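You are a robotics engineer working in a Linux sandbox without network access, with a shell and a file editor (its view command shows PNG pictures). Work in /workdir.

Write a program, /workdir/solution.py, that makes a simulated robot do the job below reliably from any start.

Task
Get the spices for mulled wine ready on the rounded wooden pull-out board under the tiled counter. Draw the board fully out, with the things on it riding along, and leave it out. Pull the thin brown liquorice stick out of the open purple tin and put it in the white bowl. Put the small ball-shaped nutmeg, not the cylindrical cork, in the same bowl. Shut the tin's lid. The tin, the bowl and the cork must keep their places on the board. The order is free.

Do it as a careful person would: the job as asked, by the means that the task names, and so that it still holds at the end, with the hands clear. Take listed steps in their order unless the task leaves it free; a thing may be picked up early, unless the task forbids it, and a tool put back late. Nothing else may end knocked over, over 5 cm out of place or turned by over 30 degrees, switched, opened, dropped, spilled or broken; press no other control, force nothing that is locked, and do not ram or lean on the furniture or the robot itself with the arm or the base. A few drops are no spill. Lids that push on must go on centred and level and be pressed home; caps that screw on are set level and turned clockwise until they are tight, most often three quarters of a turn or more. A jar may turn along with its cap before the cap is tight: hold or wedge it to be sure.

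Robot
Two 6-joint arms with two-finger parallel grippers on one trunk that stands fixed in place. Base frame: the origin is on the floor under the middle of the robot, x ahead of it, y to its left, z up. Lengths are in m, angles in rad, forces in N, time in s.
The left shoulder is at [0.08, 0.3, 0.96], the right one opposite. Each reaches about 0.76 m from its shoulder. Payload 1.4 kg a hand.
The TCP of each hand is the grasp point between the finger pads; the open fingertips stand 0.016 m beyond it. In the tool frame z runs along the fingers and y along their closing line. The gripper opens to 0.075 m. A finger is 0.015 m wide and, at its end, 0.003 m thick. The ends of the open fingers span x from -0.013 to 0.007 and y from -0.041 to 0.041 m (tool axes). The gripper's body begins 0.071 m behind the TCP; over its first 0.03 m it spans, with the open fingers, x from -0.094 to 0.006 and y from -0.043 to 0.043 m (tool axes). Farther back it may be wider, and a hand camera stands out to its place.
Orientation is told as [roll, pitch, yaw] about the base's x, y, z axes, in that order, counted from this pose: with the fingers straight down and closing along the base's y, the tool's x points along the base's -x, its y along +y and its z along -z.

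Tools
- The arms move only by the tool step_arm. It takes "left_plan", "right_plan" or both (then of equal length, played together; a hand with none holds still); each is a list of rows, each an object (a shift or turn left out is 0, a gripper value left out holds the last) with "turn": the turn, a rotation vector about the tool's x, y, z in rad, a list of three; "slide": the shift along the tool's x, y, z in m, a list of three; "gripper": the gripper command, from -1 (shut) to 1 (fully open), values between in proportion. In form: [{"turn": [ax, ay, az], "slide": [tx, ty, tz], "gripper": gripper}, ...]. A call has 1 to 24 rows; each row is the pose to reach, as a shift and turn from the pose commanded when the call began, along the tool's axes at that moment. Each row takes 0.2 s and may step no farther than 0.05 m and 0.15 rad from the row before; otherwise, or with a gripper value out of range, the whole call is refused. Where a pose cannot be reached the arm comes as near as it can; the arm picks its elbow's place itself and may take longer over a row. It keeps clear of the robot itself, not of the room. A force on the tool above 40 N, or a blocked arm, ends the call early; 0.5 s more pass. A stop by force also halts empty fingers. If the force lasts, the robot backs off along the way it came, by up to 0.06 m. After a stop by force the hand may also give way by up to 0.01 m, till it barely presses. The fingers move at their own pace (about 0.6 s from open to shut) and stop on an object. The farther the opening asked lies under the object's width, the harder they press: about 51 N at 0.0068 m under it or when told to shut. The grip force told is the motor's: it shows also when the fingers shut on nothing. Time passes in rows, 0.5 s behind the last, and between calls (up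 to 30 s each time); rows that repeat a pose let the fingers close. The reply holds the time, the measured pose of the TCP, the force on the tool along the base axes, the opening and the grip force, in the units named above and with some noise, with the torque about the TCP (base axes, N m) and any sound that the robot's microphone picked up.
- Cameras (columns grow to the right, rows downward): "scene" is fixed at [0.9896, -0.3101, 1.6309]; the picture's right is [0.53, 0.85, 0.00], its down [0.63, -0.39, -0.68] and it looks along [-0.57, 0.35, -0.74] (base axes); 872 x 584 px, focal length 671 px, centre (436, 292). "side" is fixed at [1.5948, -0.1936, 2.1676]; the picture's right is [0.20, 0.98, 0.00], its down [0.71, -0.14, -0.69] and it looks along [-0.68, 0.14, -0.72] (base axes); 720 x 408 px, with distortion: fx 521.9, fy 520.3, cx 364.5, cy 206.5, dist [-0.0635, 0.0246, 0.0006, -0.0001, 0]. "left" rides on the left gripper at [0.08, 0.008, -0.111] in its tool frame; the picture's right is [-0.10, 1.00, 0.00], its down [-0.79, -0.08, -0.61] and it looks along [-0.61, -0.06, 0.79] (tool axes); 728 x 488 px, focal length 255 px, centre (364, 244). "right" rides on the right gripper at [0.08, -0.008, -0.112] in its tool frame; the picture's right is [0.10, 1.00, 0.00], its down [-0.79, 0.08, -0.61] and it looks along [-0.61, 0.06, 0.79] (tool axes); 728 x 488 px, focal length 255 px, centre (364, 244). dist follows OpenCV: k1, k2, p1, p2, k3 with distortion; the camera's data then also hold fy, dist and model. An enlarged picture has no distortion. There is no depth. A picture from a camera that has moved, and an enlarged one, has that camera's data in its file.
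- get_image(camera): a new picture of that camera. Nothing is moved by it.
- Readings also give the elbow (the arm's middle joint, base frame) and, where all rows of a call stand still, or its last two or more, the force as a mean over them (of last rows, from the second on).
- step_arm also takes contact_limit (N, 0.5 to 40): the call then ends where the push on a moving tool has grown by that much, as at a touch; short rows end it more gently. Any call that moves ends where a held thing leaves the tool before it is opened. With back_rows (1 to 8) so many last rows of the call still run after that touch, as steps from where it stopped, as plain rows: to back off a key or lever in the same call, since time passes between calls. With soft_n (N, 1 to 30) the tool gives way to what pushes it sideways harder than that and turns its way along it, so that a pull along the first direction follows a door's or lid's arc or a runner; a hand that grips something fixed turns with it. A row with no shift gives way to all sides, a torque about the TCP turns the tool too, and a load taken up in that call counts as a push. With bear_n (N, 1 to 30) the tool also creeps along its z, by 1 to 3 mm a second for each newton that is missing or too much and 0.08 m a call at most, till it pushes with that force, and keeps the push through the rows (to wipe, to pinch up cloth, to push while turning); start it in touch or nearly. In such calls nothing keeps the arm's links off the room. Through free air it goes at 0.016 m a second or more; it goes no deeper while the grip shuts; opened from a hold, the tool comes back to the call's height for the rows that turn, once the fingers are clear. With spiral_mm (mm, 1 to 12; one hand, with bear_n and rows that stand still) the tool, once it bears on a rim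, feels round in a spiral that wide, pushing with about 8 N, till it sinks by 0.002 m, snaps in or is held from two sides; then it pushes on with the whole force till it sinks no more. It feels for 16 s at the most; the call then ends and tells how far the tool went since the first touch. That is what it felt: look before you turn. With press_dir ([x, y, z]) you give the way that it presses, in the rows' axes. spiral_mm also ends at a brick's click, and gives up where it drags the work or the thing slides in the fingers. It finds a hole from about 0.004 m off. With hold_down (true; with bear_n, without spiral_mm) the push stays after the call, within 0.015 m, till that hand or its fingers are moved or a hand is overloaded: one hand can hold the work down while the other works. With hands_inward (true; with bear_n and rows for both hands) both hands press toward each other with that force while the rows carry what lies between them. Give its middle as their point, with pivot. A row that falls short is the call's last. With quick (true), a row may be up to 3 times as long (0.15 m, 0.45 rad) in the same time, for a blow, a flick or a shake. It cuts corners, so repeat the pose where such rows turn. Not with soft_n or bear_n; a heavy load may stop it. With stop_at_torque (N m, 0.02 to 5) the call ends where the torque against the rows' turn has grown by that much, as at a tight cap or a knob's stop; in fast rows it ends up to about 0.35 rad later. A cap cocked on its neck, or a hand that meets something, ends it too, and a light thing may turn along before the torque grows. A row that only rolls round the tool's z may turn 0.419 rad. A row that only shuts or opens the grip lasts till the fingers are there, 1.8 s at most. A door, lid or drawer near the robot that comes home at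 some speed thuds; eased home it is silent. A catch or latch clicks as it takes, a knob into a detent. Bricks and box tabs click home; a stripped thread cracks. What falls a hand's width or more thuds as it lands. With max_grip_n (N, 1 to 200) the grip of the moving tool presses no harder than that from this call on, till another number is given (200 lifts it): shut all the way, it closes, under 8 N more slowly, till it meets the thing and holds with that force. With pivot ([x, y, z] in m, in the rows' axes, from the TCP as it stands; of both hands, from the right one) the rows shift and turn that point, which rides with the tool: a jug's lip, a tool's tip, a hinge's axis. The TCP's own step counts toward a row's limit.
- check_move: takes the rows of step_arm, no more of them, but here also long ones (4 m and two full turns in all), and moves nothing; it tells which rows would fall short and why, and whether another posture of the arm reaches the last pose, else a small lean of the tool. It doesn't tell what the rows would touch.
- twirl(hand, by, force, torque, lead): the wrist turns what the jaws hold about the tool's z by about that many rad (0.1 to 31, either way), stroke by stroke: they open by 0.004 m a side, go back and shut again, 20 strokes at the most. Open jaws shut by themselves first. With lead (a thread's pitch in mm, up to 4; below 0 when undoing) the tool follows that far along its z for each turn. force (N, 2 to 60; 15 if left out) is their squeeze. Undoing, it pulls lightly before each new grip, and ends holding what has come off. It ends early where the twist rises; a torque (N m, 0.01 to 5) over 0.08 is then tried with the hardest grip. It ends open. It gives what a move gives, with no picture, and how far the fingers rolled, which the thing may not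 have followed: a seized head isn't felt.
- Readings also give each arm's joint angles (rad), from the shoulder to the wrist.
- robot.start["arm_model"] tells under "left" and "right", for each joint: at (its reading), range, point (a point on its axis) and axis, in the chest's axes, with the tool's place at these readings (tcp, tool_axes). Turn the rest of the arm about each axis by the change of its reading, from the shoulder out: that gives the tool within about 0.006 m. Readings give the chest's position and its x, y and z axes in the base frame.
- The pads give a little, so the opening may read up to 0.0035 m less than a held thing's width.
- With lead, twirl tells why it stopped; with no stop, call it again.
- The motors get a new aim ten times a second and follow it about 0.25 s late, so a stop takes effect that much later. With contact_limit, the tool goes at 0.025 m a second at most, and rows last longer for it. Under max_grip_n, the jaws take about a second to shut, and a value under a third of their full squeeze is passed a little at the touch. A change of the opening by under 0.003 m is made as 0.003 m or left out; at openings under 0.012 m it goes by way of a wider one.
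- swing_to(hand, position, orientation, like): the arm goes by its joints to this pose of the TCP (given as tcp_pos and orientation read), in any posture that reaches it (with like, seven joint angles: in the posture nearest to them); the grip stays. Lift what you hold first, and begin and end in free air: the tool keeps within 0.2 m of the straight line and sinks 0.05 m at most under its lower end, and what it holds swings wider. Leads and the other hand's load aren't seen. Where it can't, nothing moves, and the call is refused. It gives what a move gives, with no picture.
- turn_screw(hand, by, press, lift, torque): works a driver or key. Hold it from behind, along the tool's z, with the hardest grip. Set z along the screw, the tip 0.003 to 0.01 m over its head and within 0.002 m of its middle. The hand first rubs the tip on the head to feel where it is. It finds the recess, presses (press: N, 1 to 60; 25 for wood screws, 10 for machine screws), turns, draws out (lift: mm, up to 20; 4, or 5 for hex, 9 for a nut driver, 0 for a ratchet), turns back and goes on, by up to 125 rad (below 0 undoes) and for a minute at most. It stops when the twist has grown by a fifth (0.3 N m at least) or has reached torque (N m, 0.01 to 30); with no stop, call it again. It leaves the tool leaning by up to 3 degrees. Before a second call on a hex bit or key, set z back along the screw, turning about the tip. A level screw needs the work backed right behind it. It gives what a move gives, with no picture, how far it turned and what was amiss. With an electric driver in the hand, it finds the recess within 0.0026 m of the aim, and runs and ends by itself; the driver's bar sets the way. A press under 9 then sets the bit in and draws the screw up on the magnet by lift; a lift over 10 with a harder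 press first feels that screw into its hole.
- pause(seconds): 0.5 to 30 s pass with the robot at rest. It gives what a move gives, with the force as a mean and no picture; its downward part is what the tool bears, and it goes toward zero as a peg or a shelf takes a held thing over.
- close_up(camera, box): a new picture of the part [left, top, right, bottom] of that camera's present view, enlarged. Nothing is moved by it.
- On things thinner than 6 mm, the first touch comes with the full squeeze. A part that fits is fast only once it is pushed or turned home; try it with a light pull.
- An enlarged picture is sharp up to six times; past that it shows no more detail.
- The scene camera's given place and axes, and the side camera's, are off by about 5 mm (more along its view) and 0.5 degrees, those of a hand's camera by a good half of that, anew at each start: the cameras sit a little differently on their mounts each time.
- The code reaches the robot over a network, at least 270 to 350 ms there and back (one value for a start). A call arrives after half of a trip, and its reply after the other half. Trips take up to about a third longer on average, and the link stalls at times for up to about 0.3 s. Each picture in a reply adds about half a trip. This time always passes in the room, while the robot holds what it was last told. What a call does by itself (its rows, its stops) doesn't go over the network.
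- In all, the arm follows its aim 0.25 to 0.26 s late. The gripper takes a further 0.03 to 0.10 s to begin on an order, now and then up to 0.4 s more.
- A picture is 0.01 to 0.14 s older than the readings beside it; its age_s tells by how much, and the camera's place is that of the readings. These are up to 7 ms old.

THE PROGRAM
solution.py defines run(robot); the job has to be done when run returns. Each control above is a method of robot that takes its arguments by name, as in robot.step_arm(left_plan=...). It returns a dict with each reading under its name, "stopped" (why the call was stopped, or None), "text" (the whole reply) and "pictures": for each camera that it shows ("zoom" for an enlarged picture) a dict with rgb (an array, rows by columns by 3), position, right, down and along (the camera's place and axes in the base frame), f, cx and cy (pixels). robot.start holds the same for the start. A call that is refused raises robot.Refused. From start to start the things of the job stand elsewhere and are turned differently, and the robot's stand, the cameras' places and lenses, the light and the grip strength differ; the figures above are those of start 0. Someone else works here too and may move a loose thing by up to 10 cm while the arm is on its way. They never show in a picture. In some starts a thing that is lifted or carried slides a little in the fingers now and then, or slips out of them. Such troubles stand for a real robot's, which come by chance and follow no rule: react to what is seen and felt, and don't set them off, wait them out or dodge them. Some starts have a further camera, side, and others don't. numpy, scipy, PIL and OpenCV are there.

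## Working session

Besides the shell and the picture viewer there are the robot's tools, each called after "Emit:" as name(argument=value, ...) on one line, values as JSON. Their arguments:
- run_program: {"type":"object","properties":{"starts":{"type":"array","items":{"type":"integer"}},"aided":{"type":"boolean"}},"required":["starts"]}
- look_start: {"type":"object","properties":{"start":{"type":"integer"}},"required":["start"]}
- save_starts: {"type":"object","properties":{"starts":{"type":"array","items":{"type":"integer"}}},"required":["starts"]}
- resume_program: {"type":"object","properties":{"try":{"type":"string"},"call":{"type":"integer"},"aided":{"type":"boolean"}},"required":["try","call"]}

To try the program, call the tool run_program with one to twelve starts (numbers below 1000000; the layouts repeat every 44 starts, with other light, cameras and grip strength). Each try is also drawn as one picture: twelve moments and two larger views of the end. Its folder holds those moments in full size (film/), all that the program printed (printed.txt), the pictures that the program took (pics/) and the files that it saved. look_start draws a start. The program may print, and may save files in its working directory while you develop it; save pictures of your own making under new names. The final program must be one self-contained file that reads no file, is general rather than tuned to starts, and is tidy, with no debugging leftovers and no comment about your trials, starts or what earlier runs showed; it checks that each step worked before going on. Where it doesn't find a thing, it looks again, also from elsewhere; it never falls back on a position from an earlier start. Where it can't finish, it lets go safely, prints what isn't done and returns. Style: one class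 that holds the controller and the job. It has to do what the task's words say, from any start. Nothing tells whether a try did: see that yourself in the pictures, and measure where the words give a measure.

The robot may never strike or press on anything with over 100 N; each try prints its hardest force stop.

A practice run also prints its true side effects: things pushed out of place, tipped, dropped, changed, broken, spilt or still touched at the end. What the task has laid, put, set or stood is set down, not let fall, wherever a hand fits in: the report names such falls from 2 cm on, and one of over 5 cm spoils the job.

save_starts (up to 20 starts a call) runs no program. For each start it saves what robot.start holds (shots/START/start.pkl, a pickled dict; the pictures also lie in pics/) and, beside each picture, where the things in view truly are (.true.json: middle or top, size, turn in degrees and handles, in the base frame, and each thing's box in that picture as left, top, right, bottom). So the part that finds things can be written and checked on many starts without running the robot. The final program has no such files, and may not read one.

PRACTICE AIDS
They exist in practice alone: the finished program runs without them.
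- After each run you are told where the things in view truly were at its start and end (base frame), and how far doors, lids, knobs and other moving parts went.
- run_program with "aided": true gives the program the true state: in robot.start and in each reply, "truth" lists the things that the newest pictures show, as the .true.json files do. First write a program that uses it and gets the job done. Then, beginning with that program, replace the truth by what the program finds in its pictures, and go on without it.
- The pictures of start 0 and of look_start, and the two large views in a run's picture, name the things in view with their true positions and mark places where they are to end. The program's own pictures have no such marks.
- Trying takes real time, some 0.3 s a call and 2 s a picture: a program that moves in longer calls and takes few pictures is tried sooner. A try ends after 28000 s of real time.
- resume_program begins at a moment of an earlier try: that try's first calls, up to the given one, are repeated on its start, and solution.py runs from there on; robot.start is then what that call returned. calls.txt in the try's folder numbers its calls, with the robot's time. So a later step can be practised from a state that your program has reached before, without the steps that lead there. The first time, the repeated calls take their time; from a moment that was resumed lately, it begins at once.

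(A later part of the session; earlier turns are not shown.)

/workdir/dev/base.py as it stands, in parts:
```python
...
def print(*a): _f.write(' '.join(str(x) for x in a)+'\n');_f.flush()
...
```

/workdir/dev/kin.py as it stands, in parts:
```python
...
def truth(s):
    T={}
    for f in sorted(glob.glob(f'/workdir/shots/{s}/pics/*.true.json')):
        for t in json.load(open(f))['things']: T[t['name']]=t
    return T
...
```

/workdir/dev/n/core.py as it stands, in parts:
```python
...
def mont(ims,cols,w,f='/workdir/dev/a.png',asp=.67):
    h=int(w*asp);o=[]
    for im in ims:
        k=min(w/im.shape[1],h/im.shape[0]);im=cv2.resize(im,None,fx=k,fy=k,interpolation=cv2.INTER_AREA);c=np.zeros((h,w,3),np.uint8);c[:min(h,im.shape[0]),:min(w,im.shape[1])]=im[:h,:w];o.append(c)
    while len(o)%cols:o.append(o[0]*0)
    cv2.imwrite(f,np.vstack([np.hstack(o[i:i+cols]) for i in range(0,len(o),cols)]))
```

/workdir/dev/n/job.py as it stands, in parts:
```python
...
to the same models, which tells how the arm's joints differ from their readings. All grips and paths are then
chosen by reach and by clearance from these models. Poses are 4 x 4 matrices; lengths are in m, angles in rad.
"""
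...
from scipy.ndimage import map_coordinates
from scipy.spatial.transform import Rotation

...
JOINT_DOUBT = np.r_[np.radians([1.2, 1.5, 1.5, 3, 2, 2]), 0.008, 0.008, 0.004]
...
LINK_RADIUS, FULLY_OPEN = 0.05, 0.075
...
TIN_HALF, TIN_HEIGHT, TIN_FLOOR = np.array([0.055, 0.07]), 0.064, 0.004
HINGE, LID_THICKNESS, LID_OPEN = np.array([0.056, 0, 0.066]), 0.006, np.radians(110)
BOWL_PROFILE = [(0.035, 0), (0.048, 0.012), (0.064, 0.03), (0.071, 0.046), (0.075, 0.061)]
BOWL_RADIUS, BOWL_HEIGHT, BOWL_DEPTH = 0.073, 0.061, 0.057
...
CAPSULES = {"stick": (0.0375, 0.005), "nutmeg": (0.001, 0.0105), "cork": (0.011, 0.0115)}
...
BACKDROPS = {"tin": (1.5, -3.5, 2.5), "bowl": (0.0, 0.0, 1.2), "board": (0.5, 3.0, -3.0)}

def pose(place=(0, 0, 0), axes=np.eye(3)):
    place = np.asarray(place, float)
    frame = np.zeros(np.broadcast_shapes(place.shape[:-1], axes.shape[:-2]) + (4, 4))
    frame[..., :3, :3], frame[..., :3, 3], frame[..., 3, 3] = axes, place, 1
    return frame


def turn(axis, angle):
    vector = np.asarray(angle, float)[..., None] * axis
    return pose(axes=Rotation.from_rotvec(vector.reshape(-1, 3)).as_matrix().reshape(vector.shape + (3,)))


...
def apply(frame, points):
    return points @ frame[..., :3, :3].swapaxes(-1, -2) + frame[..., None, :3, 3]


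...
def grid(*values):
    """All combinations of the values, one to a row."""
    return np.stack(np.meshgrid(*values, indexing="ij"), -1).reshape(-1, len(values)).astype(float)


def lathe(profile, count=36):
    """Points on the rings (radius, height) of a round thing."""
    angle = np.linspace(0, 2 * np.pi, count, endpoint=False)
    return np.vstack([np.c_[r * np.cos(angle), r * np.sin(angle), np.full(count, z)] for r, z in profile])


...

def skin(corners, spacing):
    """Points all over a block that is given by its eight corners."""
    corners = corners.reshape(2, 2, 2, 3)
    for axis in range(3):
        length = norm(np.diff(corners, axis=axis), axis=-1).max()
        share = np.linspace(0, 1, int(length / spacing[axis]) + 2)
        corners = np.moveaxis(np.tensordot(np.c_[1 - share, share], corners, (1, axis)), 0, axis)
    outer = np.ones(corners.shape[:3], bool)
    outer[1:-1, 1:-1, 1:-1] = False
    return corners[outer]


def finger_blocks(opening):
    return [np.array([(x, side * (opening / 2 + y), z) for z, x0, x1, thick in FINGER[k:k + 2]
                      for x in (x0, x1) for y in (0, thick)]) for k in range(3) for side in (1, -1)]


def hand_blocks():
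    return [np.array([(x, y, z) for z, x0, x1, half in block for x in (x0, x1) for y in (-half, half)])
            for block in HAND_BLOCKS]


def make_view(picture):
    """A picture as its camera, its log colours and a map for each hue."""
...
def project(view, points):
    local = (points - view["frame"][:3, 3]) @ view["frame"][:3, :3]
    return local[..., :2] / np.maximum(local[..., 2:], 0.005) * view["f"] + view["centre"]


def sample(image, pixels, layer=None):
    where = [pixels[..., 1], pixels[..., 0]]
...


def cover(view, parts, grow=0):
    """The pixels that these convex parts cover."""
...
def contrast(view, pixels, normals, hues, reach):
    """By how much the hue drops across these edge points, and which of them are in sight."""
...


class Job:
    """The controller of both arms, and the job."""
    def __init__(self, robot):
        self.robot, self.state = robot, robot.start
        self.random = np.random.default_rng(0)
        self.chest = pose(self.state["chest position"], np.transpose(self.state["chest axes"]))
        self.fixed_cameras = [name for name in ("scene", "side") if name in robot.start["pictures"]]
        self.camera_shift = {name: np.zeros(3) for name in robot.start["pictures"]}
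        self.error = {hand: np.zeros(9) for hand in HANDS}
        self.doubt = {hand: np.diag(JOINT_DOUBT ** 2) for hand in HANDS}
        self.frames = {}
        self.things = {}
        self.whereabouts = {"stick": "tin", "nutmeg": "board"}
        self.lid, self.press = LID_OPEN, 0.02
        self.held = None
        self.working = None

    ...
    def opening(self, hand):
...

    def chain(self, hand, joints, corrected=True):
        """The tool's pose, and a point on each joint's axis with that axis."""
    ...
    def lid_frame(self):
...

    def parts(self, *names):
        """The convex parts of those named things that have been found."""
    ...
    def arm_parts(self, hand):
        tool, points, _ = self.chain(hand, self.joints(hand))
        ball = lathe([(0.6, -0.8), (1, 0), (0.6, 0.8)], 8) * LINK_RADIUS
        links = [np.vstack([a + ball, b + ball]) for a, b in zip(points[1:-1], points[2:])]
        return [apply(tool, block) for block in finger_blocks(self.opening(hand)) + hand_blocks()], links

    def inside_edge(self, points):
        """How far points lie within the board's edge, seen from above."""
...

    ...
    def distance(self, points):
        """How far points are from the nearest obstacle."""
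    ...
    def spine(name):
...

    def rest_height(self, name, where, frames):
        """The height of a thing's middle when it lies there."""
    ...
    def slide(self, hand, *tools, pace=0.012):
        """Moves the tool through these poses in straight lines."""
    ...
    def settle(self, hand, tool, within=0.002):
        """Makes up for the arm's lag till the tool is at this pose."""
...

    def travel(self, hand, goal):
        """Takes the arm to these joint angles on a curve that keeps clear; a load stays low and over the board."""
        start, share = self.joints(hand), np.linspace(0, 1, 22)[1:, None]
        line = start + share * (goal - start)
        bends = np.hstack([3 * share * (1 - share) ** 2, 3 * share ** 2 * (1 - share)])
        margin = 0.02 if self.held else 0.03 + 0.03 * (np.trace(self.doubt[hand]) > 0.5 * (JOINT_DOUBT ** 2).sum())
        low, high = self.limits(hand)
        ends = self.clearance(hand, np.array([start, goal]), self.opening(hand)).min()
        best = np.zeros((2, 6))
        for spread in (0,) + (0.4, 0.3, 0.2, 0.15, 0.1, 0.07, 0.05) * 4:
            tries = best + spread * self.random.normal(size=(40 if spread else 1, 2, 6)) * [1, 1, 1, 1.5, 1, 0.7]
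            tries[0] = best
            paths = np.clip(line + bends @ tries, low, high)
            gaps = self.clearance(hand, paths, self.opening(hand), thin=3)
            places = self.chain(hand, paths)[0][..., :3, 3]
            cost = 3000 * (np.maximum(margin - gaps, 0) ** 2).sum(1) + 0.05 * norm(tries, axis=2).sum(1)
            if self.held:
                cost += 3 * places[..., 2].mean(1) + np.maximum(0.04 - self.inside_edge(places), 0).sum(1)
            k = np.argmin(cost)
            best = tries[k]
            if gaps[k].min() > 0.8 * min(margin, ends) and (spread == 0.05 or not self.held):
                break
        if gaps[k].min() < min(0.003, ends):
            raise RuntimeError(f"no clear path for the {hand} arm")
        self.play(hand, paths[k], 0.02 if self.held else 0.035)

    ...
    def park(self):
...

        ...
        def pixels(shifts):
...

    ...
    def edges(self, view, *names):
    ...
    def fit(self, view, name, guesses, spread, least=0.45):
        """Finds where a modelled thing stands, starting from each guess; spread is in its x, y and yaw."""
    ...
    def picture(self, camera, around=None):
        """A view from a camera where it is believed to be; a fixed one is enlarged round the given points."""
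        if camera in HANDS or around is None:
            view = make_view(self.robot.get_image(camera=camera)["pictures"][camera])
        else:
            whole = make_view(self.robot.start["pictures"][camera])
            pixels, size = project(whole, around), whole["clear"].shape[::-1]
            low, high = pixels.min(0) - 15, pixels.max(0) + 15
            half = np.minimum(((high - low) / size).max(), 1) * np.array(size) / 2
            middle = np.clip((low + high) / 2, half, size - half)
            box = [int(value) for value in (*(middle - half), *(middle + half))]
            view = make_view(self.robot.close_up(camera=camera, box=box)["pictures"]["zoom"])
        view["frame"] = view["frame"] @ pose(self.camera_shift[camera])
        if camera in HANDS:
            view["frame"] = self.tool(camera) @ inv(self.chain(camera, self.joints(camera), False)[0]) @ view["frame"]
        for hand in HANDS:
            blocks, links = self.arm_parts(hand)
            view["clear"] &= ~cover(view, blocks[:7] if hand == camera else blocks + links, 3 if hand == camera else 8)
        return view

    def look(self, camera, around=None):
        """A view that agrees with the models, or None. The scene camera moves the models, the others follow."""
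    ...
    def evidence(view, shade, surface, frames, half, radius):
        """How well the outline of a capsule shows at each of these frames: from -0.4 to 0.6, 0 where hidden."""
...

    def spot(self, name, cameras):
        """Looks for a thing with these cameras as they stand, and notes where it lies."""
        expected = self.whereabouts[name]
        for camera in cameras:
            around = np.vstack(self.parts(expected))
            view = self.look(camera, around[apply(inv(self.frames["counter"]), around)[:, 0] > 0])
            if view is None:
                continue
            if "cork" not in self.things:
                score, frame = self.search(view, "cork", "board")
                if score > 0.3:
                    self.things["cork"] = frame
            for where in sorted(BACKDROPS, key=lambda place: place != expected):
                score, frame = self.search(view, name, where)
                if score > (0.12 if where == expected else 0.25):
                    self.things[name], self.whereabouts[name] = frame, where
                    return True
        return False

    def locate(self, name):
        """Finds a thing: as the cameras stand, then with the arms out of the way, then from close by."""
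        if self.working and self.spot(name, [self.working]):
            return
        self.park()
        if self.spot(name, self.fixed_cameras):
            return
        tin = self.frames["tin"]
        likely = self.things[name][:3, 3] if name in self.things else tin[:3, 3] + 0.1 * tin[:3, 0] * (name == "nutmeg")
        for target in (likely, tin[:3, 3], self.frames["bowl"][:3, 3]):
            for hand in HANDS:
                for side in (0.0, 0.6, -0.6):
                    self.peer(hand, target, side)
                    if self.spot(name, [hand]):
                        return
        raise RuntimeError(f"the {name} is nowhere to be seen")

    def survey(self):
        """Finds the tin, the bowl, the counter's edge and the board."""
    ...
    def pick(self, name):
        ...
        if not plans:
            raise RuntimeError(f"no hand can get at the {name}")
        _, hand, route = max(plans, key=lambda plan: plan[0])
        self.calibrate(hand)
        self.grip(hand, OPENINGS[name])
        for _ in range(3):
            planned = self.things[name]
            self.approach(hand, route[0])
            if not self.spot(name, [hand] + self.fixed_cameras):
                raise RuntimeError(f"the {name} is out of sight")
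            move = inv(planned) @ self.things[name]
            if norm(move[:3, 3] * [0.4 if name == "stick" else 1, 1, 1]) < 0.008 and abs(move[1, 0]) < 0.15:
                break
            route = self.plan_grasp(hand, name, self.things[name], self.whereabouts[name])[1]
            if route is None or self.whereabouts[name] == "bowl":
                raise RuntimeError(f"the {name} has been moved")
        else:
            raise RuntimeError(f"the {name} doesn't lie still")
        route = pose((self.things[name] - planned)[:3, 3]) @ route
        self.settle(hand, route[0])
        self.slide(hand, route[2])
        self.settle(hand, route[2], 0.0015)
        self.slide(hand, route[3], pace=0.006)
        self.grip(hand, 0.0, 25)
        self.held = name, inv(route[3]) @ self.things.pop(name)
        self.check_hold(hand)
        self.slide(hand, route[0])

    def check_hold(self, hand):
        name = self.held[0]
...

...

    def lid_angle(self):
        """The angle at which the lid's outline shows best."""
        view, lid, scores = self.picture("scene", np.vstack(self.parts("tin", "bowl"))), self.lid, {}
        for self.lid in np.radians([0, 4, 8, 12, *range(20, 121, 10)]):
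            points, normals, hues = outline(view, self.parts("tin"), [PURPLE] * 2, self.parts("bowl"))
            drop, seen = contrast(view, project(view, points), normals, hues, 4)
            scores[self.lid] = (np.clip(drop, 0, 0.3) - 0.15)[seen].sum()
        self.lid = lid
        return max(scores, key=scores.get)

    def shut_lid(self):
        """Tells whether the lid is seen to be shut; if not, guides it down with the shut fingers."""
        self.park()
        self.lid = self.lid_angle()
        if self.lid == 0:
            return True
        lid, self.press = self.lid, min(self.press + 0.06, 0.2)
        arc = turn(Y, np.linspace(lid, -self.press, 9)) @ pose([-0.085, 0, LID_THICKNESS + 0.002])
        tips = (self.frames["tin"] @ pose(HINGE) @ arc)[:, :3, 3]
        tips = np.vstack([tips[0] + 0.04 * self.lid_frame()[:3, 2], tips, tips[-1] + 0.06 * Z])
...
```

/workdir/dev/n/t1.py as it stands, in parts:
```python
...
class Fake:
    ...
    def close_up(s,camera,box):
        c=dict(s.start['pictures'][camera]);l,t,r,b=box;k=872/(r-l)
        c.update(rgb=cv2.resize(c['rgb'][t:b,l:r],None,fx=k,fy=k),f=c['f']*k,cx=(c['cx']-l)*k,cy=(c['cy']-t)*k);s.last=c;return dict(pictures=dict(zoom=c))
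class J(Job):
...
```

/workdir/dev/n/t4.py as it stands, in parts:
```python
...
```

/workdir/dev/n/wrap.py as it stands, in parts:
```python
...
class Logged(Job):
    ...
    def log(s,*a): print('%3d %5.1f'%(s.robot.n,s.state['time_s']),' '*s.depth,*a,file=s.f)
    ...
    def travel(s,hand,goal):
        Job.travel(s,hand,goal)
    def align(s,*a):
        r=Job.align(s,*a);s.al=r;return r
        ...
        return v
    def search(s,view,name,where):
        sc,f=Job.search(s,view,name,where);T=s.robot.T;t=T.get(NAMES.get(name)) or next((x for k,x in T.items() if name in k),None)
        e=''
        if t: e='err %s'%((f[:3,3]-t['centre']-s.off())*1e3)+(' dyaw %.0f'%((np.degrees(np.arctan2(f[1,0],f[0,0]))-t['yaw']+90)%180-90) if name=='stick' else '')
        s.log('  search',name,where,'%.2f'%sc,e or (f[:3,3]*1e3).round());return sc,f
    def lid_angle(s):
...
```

View /workdir/dev/a.png

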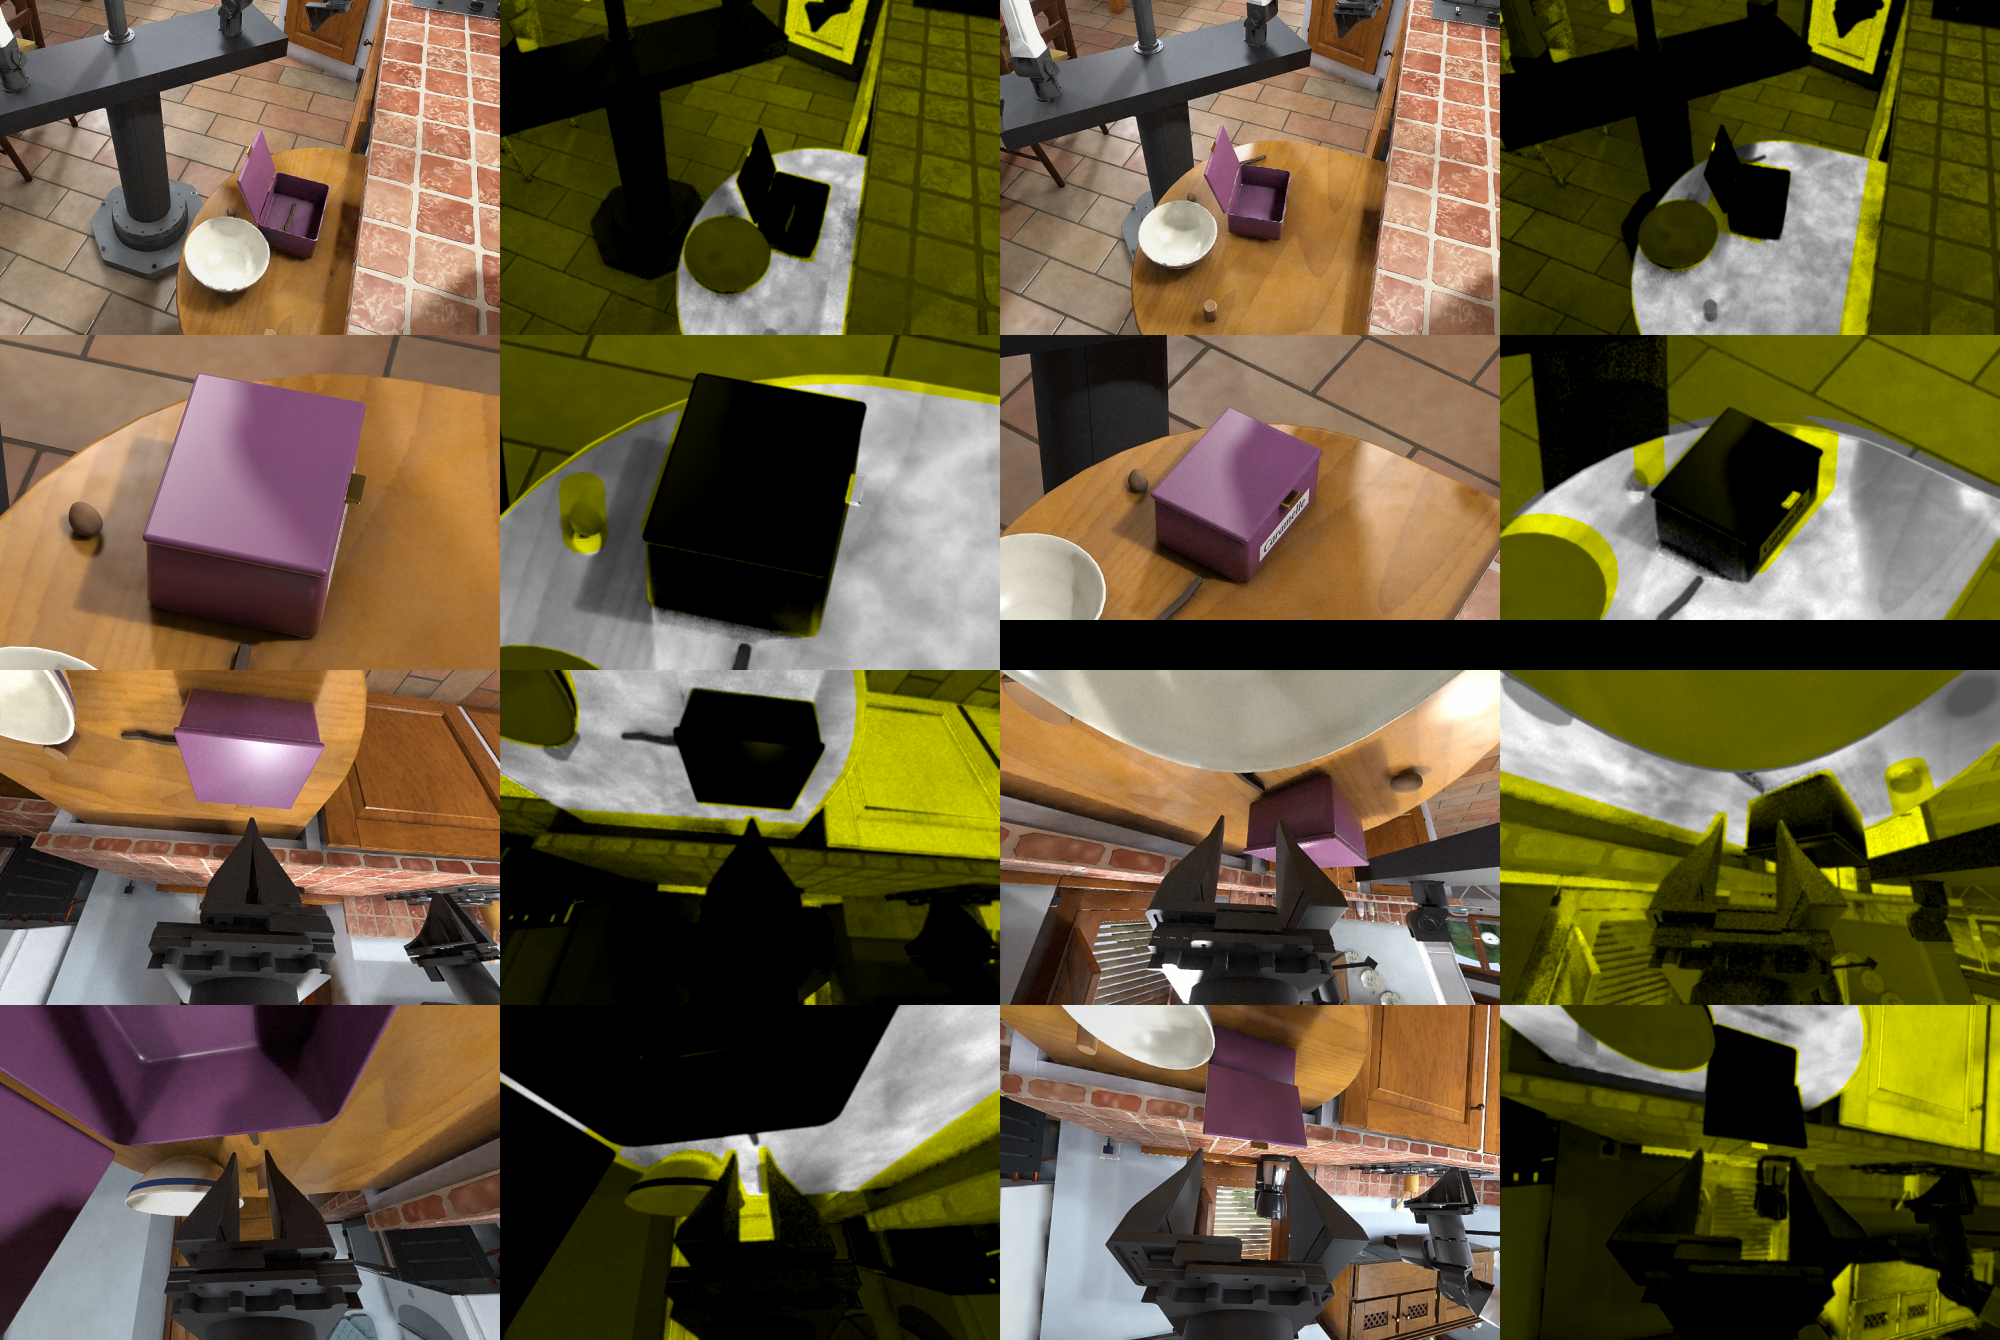

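```bash
cd /workdir/dev/n; export OMP_NUM_THREADS=1 OPENBLAS_NUM_THREADS=1; cat > ed.py <<'E'
import re
def sub(s,a,b,n=1):
    assert s.count(a)>=1,a
    return s.replace(a,b)
def meth(s,name,new):
    """replace a method (or remove it) by name"""
    a=re.search(r'(    @staticmethod\n)?    def %s\('%name,s).start()
    m=re.compile(r'\n\n(    (def |@|# )|\ndef )').search(s,s.index('def '+name+'(',a))
    return s[:a]+new.strip('\n')+s[m.start():] if new else s[:a]+s[m.start()+2:]
E
python3 - <<'E'
from ed import *
s=open('job.py').read()
s=sub(s,'from scipy.spatial.transform','from scipy.spatial import ConvexHull\nfrom scipy.spatial.transform')
s=sub(s,'''def skin(corners, spacing):''','''def hull_distance(points, corners):
    """At least how far points are from a convex part."""
    planes = np.unique(ConvexHull(corners).equations.round(6), axis=0)
    return np.maximum.reduce([points @ plane[:3] + plane[3] for plane in planes])


def border(half, height):
    """Points round a level rectangle."""
    share = np.linspace(-1, 1, 15)
    return np.vstack([grid(share, (-1, 1), [1]), grid((-1, 1), share, [1])]) * [*half, height]


def skin(corners, spacing):''')
s=sub(s,'int(length / spacing[axis]) + 2','int(length / spacing) + 2')
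s=meth(s,'clearance','''
    def rims(self):
        """Points on the edges that may poke into the hand, and their radii."""
        rims = [(apply(self.frames["tin"], border(TIN_HALF, TIN_HEIGHT - 0.001)), 0.001),
                (apply(self.lid_frame(), np.vstack([border(TIN_HALF, LID_THICKNESS / 2), CLASP])), LID_THICKNESS / 2),
                (apply(self.frames["bowl"], lathe([(BOWL_RADIUS, BOWL_HEIGHT - 0.002)], 40)), 0.003)]
        rims += [(apply(frame, self.spine(name)), CAPSULES[name][1]) for name, frame in self.things.items()]
        return np.vstack([points for points, _ in rims]), np.hstack([[radius] * len(points) for points, radius in rims])

    def clearance(self, hand, joints, opening, touching=False):
        """How far the arm stays from all obstacles. When touching, the fingertips and their load don't count."""
        blocks = (finger_blocks(opening) + hand_blocks())[2 * touching:]
        tool, pivots, _ = self.chain(hand, joints)
        rims, radii = self.rims()
        rims, share = apply(inv(tool), rims), np.linspace(0.3, 1, 6)[:, None]
        forearm = np.concatenate([pivots[..., 2:3, :] * (1 - share) + pivots[..., 3:4, :] * share, pivots[..., 4:5, :]], -2)
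        gaps = [self.distance(apply(tool, np.vstack([skin(block, 0.04) for block in blocks]))),
                self.distance(forearm) - LINK_RADIUS, *(hull_distance(rims, block) - radii for block in blocks)]
        if self.held and not touching:
            name, grasp = self.held
            gaps.append(self.distance(apply(tool @ grasp, self.spine(name))) - CAPSULES[name][1])
        return np.min([gap.min(-1) for gap in gaps], axis=0)
''')
s=sub(s,'self.opening(hand), thin=3)','self.opening(hand))')
s=sub(s,'BOWL_PROFILE =','CLASP = np.array([[-0.066, -0.009, 0.002], [-0.066, 0.009, 0.002]])\nBOWL_PROFILE =')
s=sub(s,'margin = 0.02 if self.held else 0.03 + 0.03 * (np.trace(self.doubt[hand]) > 0.5 * (JOINT_DOUBT ** 2).sum())','margin = 0.035 if self.error[hand].any() else 0.06')
s=sub(s,'''            low, high = pixels.min(0) - 15, pixels.max(0) + 15
''','''            low, high = np.clip([pixels.min(0) - 10, pixels.max(0) + 10], 0, size)
''')
s=sub(s,'half = np.minimum(((high - low) / size).max(), 1) * np.array(size) / 2','half = max(*(high - low) / size, 0.2) * np.array(size) / 2')
s=meth(s,'surface','''
    def surface(self, view, where):
        """The pixels in which the tin's floor or lid, the bowl's inside or the bare board is in sight."""
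        box, lid, bowl, board, counter = *self.parts("tin"), *self.parts("bowl", "board", "counter")
        shown, hiding = {"board": (board, [box, lid, bowl, counter]), "bowl": (bowl, [lid]),
                         "tin": (box, [lid]) if self.lid > 0.5 else (lid, [])}[where]
        top = shown[:, 2].max()
        hidden = ~cover(view, [shown[shown[:, 2] > top - 0.001]]) | cover(view, hiding)
        above = view["frame"][2, 3] > top + 0.015
        return view["clear"] & (cv2.dilate(np.uint8(hidden), np.ones((5, 5))) == 0) & above
''')
s=meth(s,'search','''
    def search(self, view, name, where, near=None):
        """The best evidence for a thing on one surface, or close to a frame there, and its frame."""
        half, radius = CAPSULES[name]
        if near is not None:
            spots = near[:3, 3] + grid(*[np.arange(-0.015, 0.016, 0.003)] * 2, [0])
        elif where == "board":
            spots = apply(self.frames["board"], grid(np.arange(-0.15, 0.28, 0.004), np.arange(-0.32, 0.32, 0.004), [0]))
            spots = spots[(self.inside_edge(spots) > 0) & (apply(inv(self.frames["counter"]), spots)[:, 0] > 0.02)]
        else:
            reach = TIN_HALF - radius if where == "tin" else (0.03, 0.03)
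            spots = apply(self.frames[where], grid(*(np.arange(-r, r, 0.003) for r in reach), [0]))
        shade, surface = view["logs"] @ np.float32(BACKDROPS[where]), self.surface(view, where)

        def rate(tries, half):
            frames = pose(tries[:, :3]) @ turn(Z, tries[:, 3]) @ turn(Y, np.pi / 2 * (name == "cork"))
            frames[:, 2, 3] = self.rest_height(name, where, frames)
            return self.evidence(view, shade, surface, frames, half, radius), frames

        spots = np.c_[spots, np.zeros(len(spots))]
        spots = spots[np.argsort(-rate(spots, 0.0 if name == "stick" else half)[0])[:300]]
        tries = np.vstack([spots + [0, 0, 0, k * np.pi / 20] for k in range(20 if name == "stick" else 1)])
        best = tries[np.argmax(rate(tries, half)[0])]
        for scale in (1, 1, 0.5):
            steps = scale * self.random.normal(size=(400, 4)) * [0.002 + half / 4, 0.002, 0, 0.06 * (name == "stick")]
            tries = best + steps @ turn(Z, best[3]).T
            best = tries[np.argsort(-rate(tries, half)[0])[:25]].mean(0)
        score, frames = rate(best[None], half)
        return score[0], frames[0]

    def recognise(self, view, name, where):
        """The frame of a thing that shows plainly on a surface, and better than its look-alike does there."""
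        score, frame = self.search(view, name, where)
        rival = LOOK_ALIKES.get(name)
        if score > PLAIN and not (rival and where == "board" and self.search(view, rival, where, frame)[0] > score):
            return frame
        return None
''')
s=meth(s,'spot','''
    def spot(self, name, cameras):
        """Looks for a thing with these cameras as they stand. Its place is noted, or forgotten if seen empty."""
        for camera in cameras:
            expected = self.whereabouts[name]
            around = np.vstack(self.parts("tin", "bowl", *["board"] * (expected == "board" or name not in self.things)))
            view = self.look(camera, around[apply(inv(self.frames["counter"]), around)[:, 0] > 0])
            if view is None:
                continue
            if name in self.things:
                score, frame = self.search(view, name, expected, self.things[name])
                if score > FAINT:
                    self.things[name] = frame
                    return True
                there = self.evidence(view, view["logs"][..., 0] * 0, self.surface(view, expected), self.things[name][None], *CAPSULES[name])
                if there[0] < -0.25:
                    del self.things[name]
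            for where in sorted(BACKDROPS, key=lambda place: place != expected)[:1 if name == "cork" else 3]:
                frame = self.recognise(view, name, where)
                if frame is not None:
                    self.things[name], self.whereabouts[name] = frame, where
                    return True
        return False
''')
s=sub(s,'"nutmeg": "board"}','"nutmeg": "board", "cork": "board"}')
s=sub(s,'TILTS =','LOOK_ALIKES = {"nutmeg": "cork", "cork": "nutmeg"}\nTILTS =')
s=sub(s,'\n\ndef pose(','PLAIN, FAINT = 0.35, 0.2\n\n\ndef pose(').replace('}\n\nPLAIN','}\nPLAIN')
s=sub(s,'''        if self.working and self.spot(name, [self.working]):
            return
        self.park()
''','''        if self.working and name in self.things and self.spot(name, [self.working]):
            return
        self.park()
        if "cork" not in self.things:
            self.spot("cork", self.fixed_cameras)
''')
s=sub(s,'''            if not self.spot(name, [hand] + self.fixed_cameras):
                raise RuntimeError(f"the {name} is out of sight")
''','''            self.spot(name, [hand] + self.fixed_cameras)
            if name not in self.things:
                raise RuntimeError(f"the {name} is gone from its place")
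''')
s=sub(s,'''        self.check_hold(hand)
        self.slide(hand, route[0])
''','''        self.check_hold(hand)
        self.slide(hand, route[0])
        self.settle(hand, route[0], 0.005)
''')
s=meth(s,'lid_angle','''
    def lid_angle(self):
        """Finds the tin anew, and the angle at which its lid's outline shows best."""
        view, fits = self.picture("scene", np.vstack(self.parts("tin", "bowl"))), []
        tin = self.frames["tin"]
        for self.lid in np.radians([0, 30, 55, 80, 95, 110]):
            self.fit(view, "tin", [tin], (0.015, 0.015, 0.1))
            fits.append((self.outline_merit(view), self.frames["tin"]))
        self.frames["tin"] = max(fits, key=lambda fit: fit[0])[1]
        merits = {}
        for self.lid in np.radians([0, 4, 8, 12, *range(20, 111, 10)]):
            merits[self.lid] = self.outline_merit(view)
        return max(merits, key=merits.get)

    def outline_merit(self, view):
        points, normals, hues = self.edges(view, "tin")
        drop, seen = contrast(view, project(view, points), normals, hues, 4)
        return (np.clip(drop, 0, 0.3) - 0.15)[seen].sum()
''')
open('job.py','w').write(s)
w=open('wrap.py').read()
w=sub(w,'def search(s,view,name,where):\n        sc,f=Job.search(s,view,name,where)','def search(s,view,name,where,near=None):\n        sc,f=Job.search(s,view,name,where,near)')
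w=sub(w,"s.log('  search',name,where,","s.log('  search' if near is None else '  near',name,where,")
w=sub(w,"        Job.travel(s,hand,goal)\n","""        rec=[];pl=s.play;s.play=lambda h,p,pc:(rec.append(p),pl(h,p,pc))
        try:Job.travel(s,hand,goal)
        finally: del s.play
        g=s.clearance(hand,rec[0],s.opening(hand));m=(s.tool(hand)-s.chain(hand,goal)[0])[:3,3]*1e3
        if s.held or g.min()<.025 or norm(m)>12:s.log('travel',hand,'gap %.0f (ends %.0f %.0f)'%(g.min()*1e3,g[0]*1e3,g[-1]*1e3),'miss',m)
""")
open('wrap.py','w').write(w)
E
grep -n "PLAIN, FAINT" -B3 -A4 job.py; (python3 t4.py 0 1 3 21 22 > o1.txt 2>&1 &  python3 t4.py 18 23 27 29 31 > o2.txt 2>&1; wait); cat o1.txt o2.txt
```

```text
47-HUES = {"tin": PURPLE, "bowl": WHITE, "board": WOOD, "counter": WHITE}
48-# By how much a surface outshines a brown thing on it, as weights of log red, green and blue.
49-BACKDROPS = {"tin": (1.5, -3.5, 2.5), "bowl": (0.0, 0.0, 1.2), "board": (0.5, 3.0, -3.0)}
50:PLAIN, FAINT = 0.35, 0.2
51-
52-
53-def pose(place=(0, 0, 0), axes=np.eye(3)):
54-    place = np.asarray(place, float)
 0 r m-12 g  3 t 8 l -8 a  2 | l m 10 g 10 t21 l  0 a -5 | r -------------------- | l m  0 g  7 t32 l-22 a -4 | r m  7 g 12 t26 l 15 a -5 | l m  7 g 12 t26 l 15 a -5
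 1 r -------------------- | l m  7 g  9 t28 l  0 a -6 | r -------------------- | l m -2 g  8 t45 l-18 a -6 | r m-13 g  4 t36 l 21 a -5 | l m  4 g 10 t32 l 14 a -5
 3 r -------------------- | l m  6 g  8 t34 l  0 a -6 | r -------------------- | l m -3 g  7 t48 l-17 a -6 | r -------------------- | l m  3 g 10 t32 l 14 a-15
21 r -------------------- | l m  4 g  7 t34 l  0 a-16 | r -------------------- | l m -4 g  7 t48 l-17 a -6 | r m-18 g  3 t41 l 20 a-26 | l m  2 g  9 t37 l 13 a -6
22 r m  8 g  9 t28 l  0 a -6 | l m  5 g  8 t28 l  0 a-26 | r -------------------- | l m -3 g  7 t45 l-18 a -6 | r m  7 g 12 t26 l 15 a -5 | l m  3 g 10 t37 l 13 a -6
18 r -------------------- | l m -7 g  4 t50 l  0 a  3 | r -------------------- | l -------------------- | r m  2 g  9 t37 l 13 a -6 | l m-16 g  3 t50 l 11 a -7
23 r -------------------- | l m -4 g  7 t49 l  5 a 13 | r -------------------- | l -------------------- | r m-21 g  2 t41 l 20 a-26 | l m  1 g  8 t45 l 12 a -7
27 r -------------------- | l m -8 g  3 t46 l  0 a -7 | r -------------------- | l -------------------- | r m  2 g 10 t37 l 13 a -6 | l m -3 g  6 t50 l 11 a  3
29 r -------------------- | l m  5 g  8 t34 l  0 a-16 | r -------------------- | l m -3 g  7 t48 l-17 a -6 | r m  4 g 10 t32 l 14 a -5 | l m  1 g  8 t42 l 12 a -6
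31 r -------------------- | l m-10 g  3 t50 l  0 a  3 | r -------------------- | l -------------------- | r m-25 g  1 t45 l 18 a-26 | l m -4 g  6 t50 l 11 a  3
```

```bash
cd /workdir/dev/n; export OMP_NUM_THREADS=1 OPENBLAS_NUM_THREADS=1; python3 - <<'E'
from ed import *
s=open('job.py').read()
a=s.index('                there = self.evidence');b=s.index('                    del self.things[name]\n            for where')
s=s[:a]+'''                pixels = project(view, apply(self.things[name], self.spine(name)))
                if sample(self.surface(view, expected), pixels).mean() > 0.7:
'''+s[b:]
open('job.py','w').write(s)
E
cat > t8.py <<'E'
from t1 import *
for n in map(int,sys.argv[1:]):
    j=J(Fake(n));T=kin.truth(n);j.out=[];j.log=[];j.survey();F=j.frames;sh=np.r_[F['tin'][:2,3]-T['sweet tin']['centre'][:2],0]
    around=np.vstack(j.parts('tin','bowl','board'));v=j.look('scene',around[apply(inv(F['counter']),around)[:,0]>0]);o=[]
    for nm,tn,w in(('nutmeg','nutmeg','board'),('cork','cork','board'),('stick','liquorice root','tin')):
        sc,f=j.search(v,nm,w);t=T.get(tn)
        e=norm((f[:3,3]-sh-t['centre'])[:2])*1e3 if t else -1
        x='%s %.2f e%3.0f'%(nm,sc,e)
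        if nm in LOOK_ALIKES:x+=' riv %.2f'%j.search(v,LOOK_ALIKES[nm],w,f)[0]
        if t and e>10:x+=' [true %.2f]'%j.search(v,nm,w,pose(t['centre']+sh))[0]
        o.append(x)
    print('%2d'%n,' | '.join(o),'| false',['%.2f'%j.search(v,a,b)[0] for a,b in(('stick','board'),('stick','bowl'),('nutmeg','tin'),('nutmeg','bowl'))],flush=True)
E
(python3 t8.py $(seq 0 15) > o1.txt 2>&1 &  python3 t8.py $(seq 16 31) > o2.txt 2>&1; wait); cat o1.txt o2.txt | tr -d "'"
```

```text
 0 nutmeg 0.22 e  3 riv -0.05 | cork 0.14 e -1 riv 0.12 | stick 0.49 e  4 | false [0.35, -0.14, 0.25, -0.35]
 1 nutmeg 0.18 e252 riv 0.11 [true 0.01] | cork 0.11 e -1 riv 0.18 | stick 0.51 e  4 | false [0.08, -0.10, 0.11, -0.35]
 2 nutmeg 0.38 e264 riv 0.56 [true 0.02] | cork 0.56 e  4 riv 0.38 | stick 0.54 e  4 | false [0.07, -0.12, 0.12, -0.35]
 3 nutmeg 0.47 e  3 riv 0.39 | cork 0.39 e -1 riv 0.47 | stick 0.25 e  3 | false [0.12, -0.08, 0.25, -0.28]
 4 nutmeg 0.60 e  3 riv 0.09 | cork 0.12 e -1 riv 0.60 | stick 0.12 e  2 | false [0.12, -0.15, 0.21, -0.16]
 5 nutmeg 0.50 e  3 riv 0.08 | cork 0.21 e245 riv 0.25 [true -0.15] | stick 0.40 e  1 | false [0.28, -0.11, 0.22, -0.27]
 6 nutmeg 0.21 e  2 riv 0.15 | cork 0.15 e -1 riv 0.21 | stick 0.40 e  4 | false [0.12, -0.06, 0.30, -0.35]
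 7 nutmeg 0.25 e264 riv 0.36 [true 0.00] | cork 0.36 e -1 riv 0.24 | stick 0.44 e  1 | false [0.05, -0.09, 0.12, -0.30]
 8 nutmeg 0.29 e  0 riv 0.07 | cork 0.06 e -1 riv 0.07 | stick 0.43 e  1 | false [0.05, -0.06, 0.38, -0.30]
 9 nutmeg 0.20 e232 riv 0.16 [true 0.01] | cork 0.16 e -1 riv 0.20 | stick 0.51 e  5 | false [0.09, -0.09, 0.17, -0.35]
10 nutmeg 0.60 e  1 riv 0.36 | cork 0.36 e323 riv 0.60 [true 0.23] | stick 0.48 e  1 | false [0.15, -0.03, 0.36, 0.00]
11 nutmeg 0.25 e150 riv 0.15 [true 0.05] | cork 0.33 e  5 riv 0.21 | stick 0.35 e 18 [true 0.35] | false [0.16, -0.21, 0.07, -0.20]
12 nutmeg 0.20 e258 riv 0.22 [true -0.04] | cork 0.22 e -1 riv 0.20 | stick 0.53 e  1 | false [0.04, -0.09, 0.26, -0.33]
13 nutmeg 0.28 e  6 riv -0.02 | cork 0.16 e -1 riv 0.12 | stick 0.34 e  2 | false [0.12, -0.25, 0.30, -0.20]
14 nutmeg 0.58 e  3 riv 0.15 | cork 0.15 e -1 riv 0.58 | stick 0.48 e  4 | false [0.13, -0.05, 0.31, -0.36]
15 nutmeg 0.30 e  7 riv 0.15 | cork 0.15 e332 riv 0.30 [true 0.00] | stick 0.47 e  2 | false [0.15, -0.06, 0.35, -0.34]
16 nutmeg 0.20 e263 riv 0.24 [true 0.03] | cork 0.24 e  1 riv 0.20 | stick 0.41 e  2 | false [0.15, -0.10, 0.08, -0.29]
17 nutmeg 0.33 e261 riv 0.37 [true 0.14] | cork 0.37 e -1 riv 0.33 | stick 0.31 e  5 | false [0.12, -0.18, 0.12, -0.20]
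18 nutmeg 0.35 e314 riv 0.53 [true 0.35] | cork 0.58 e -1 riv 0.38 | stick 0.53 e  6 | false [0.08, -0.03, 0.17, 0.05]
19 nutmeg 0.14 e299 riv 0.08 [true 0.13] | cork 0.05 e -1 riv 0.05 | stick 0.39 e  3 | false [0.05, -0.07, 0.17, -0.30]
20 nutmeg 0.35 e  4 riv 0.03 | cork 0.20 e -1 riv 0.20 | stick 0.49 e  3 | false [0.26, -0.09, 0.30, -0.34]
21 nutmeg 0.07 e354 riv 0.12 [true 0.11] | cork 0.11 e -1 riv 0.10 | stick 0.42 e  1 | false [0.14, -0.09, 0.36, -0.29]
22 nutmeg 0.60 e  8 riv 0.27 | cork 0.48 e -1 riv 0.35 | stick 0.48 e  5 | false [0.15, 0.02, 0.12, 0.00]
23 nutmeg 0.36 e  2 riv 0.09 | cork 0.09 e -1 riv 0.36 | stick 0.47 e  5 | false [0.02, -0.07, 0.29, -0.31]
24 nutmeg 0.59 e  7 riv 0.32 | cork 0.32 e -1 riv 0.59 | stick 0.29 e  4 | false [0.16, -0.11, 0.34, -0.22]
25 nutmeg 0.27 e  2 riv 0.08 | cork 0.28 e -1 riv 0.23 | stick 0.52 e  3 | false [0.05, -0.06, 0.15, -0.30]
26 nutmeg 0.52 e  3 riv 0.28 | cork 0.42 e -1 riv 0.31 | stick 0.48 e  4 | false [0.28, 0.00, 0.16, 0.00]
27 nutmeg 0.45 e  3 riv 0.21 | cork 0.21 e -1 riv 0.45 | stick 0.37 e  3 | false [0.14, -0.08, 0.29, -0.30]
28 nutmeg 0.47 e  5 riv 0.39 | cork 0.39 e253 riv 0.47 [true 0.00] | stick 0.47 e  4 | false [0.07, -0.08, 0.36, -0.23]
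29 nutmeg 0.48 e  2 riv 0.10 | cork 0.10 e -1 riv 0.48 | stick 0.39 e  3 | false [0.08, -0.06, 0.27, -0.30]
30 nutmeg 0.47 e232 riv 0.55 [true 0.00] | cork 0.55 e -1 riv 0.47 | stick 0.44 e  6 | false [0.28, -0.06, 0.12, -0.21]
31 nutmeg 0.60 e  0 riv 0.23 | cork 0.23 e -1 riv 0.60 | stick 0.41 e  3 | false [0.21, -0.22, 0.24, -0.27]
```

```bash
cd /workdir/dev/n; cat > t9.py <<'E'
from t1 import *
import json
ims=[]
for n in range(32):
    p=Fake(n).start['pictures']['scene'];v=make_view(p);T=kin.truth(n)
    c=project(v,np.array(T['nutmeg']['centre'])).astype(int)
    im=np.ascontiguousarray(p['rgb'][c[1]-24:c[1]+24,c[0]-24:c[0]+24,::-1]);im=cv2.resize(im,(240,240),interpolation=cv2.INTER_CUBIC)
    cv2.putText(im,str(n),(2,16),0,.6,(255,255,255),2);ims.append(im)
mont(ims,8,240,asp=1)
E
python3 t9.py
```

```text
(no output)
```

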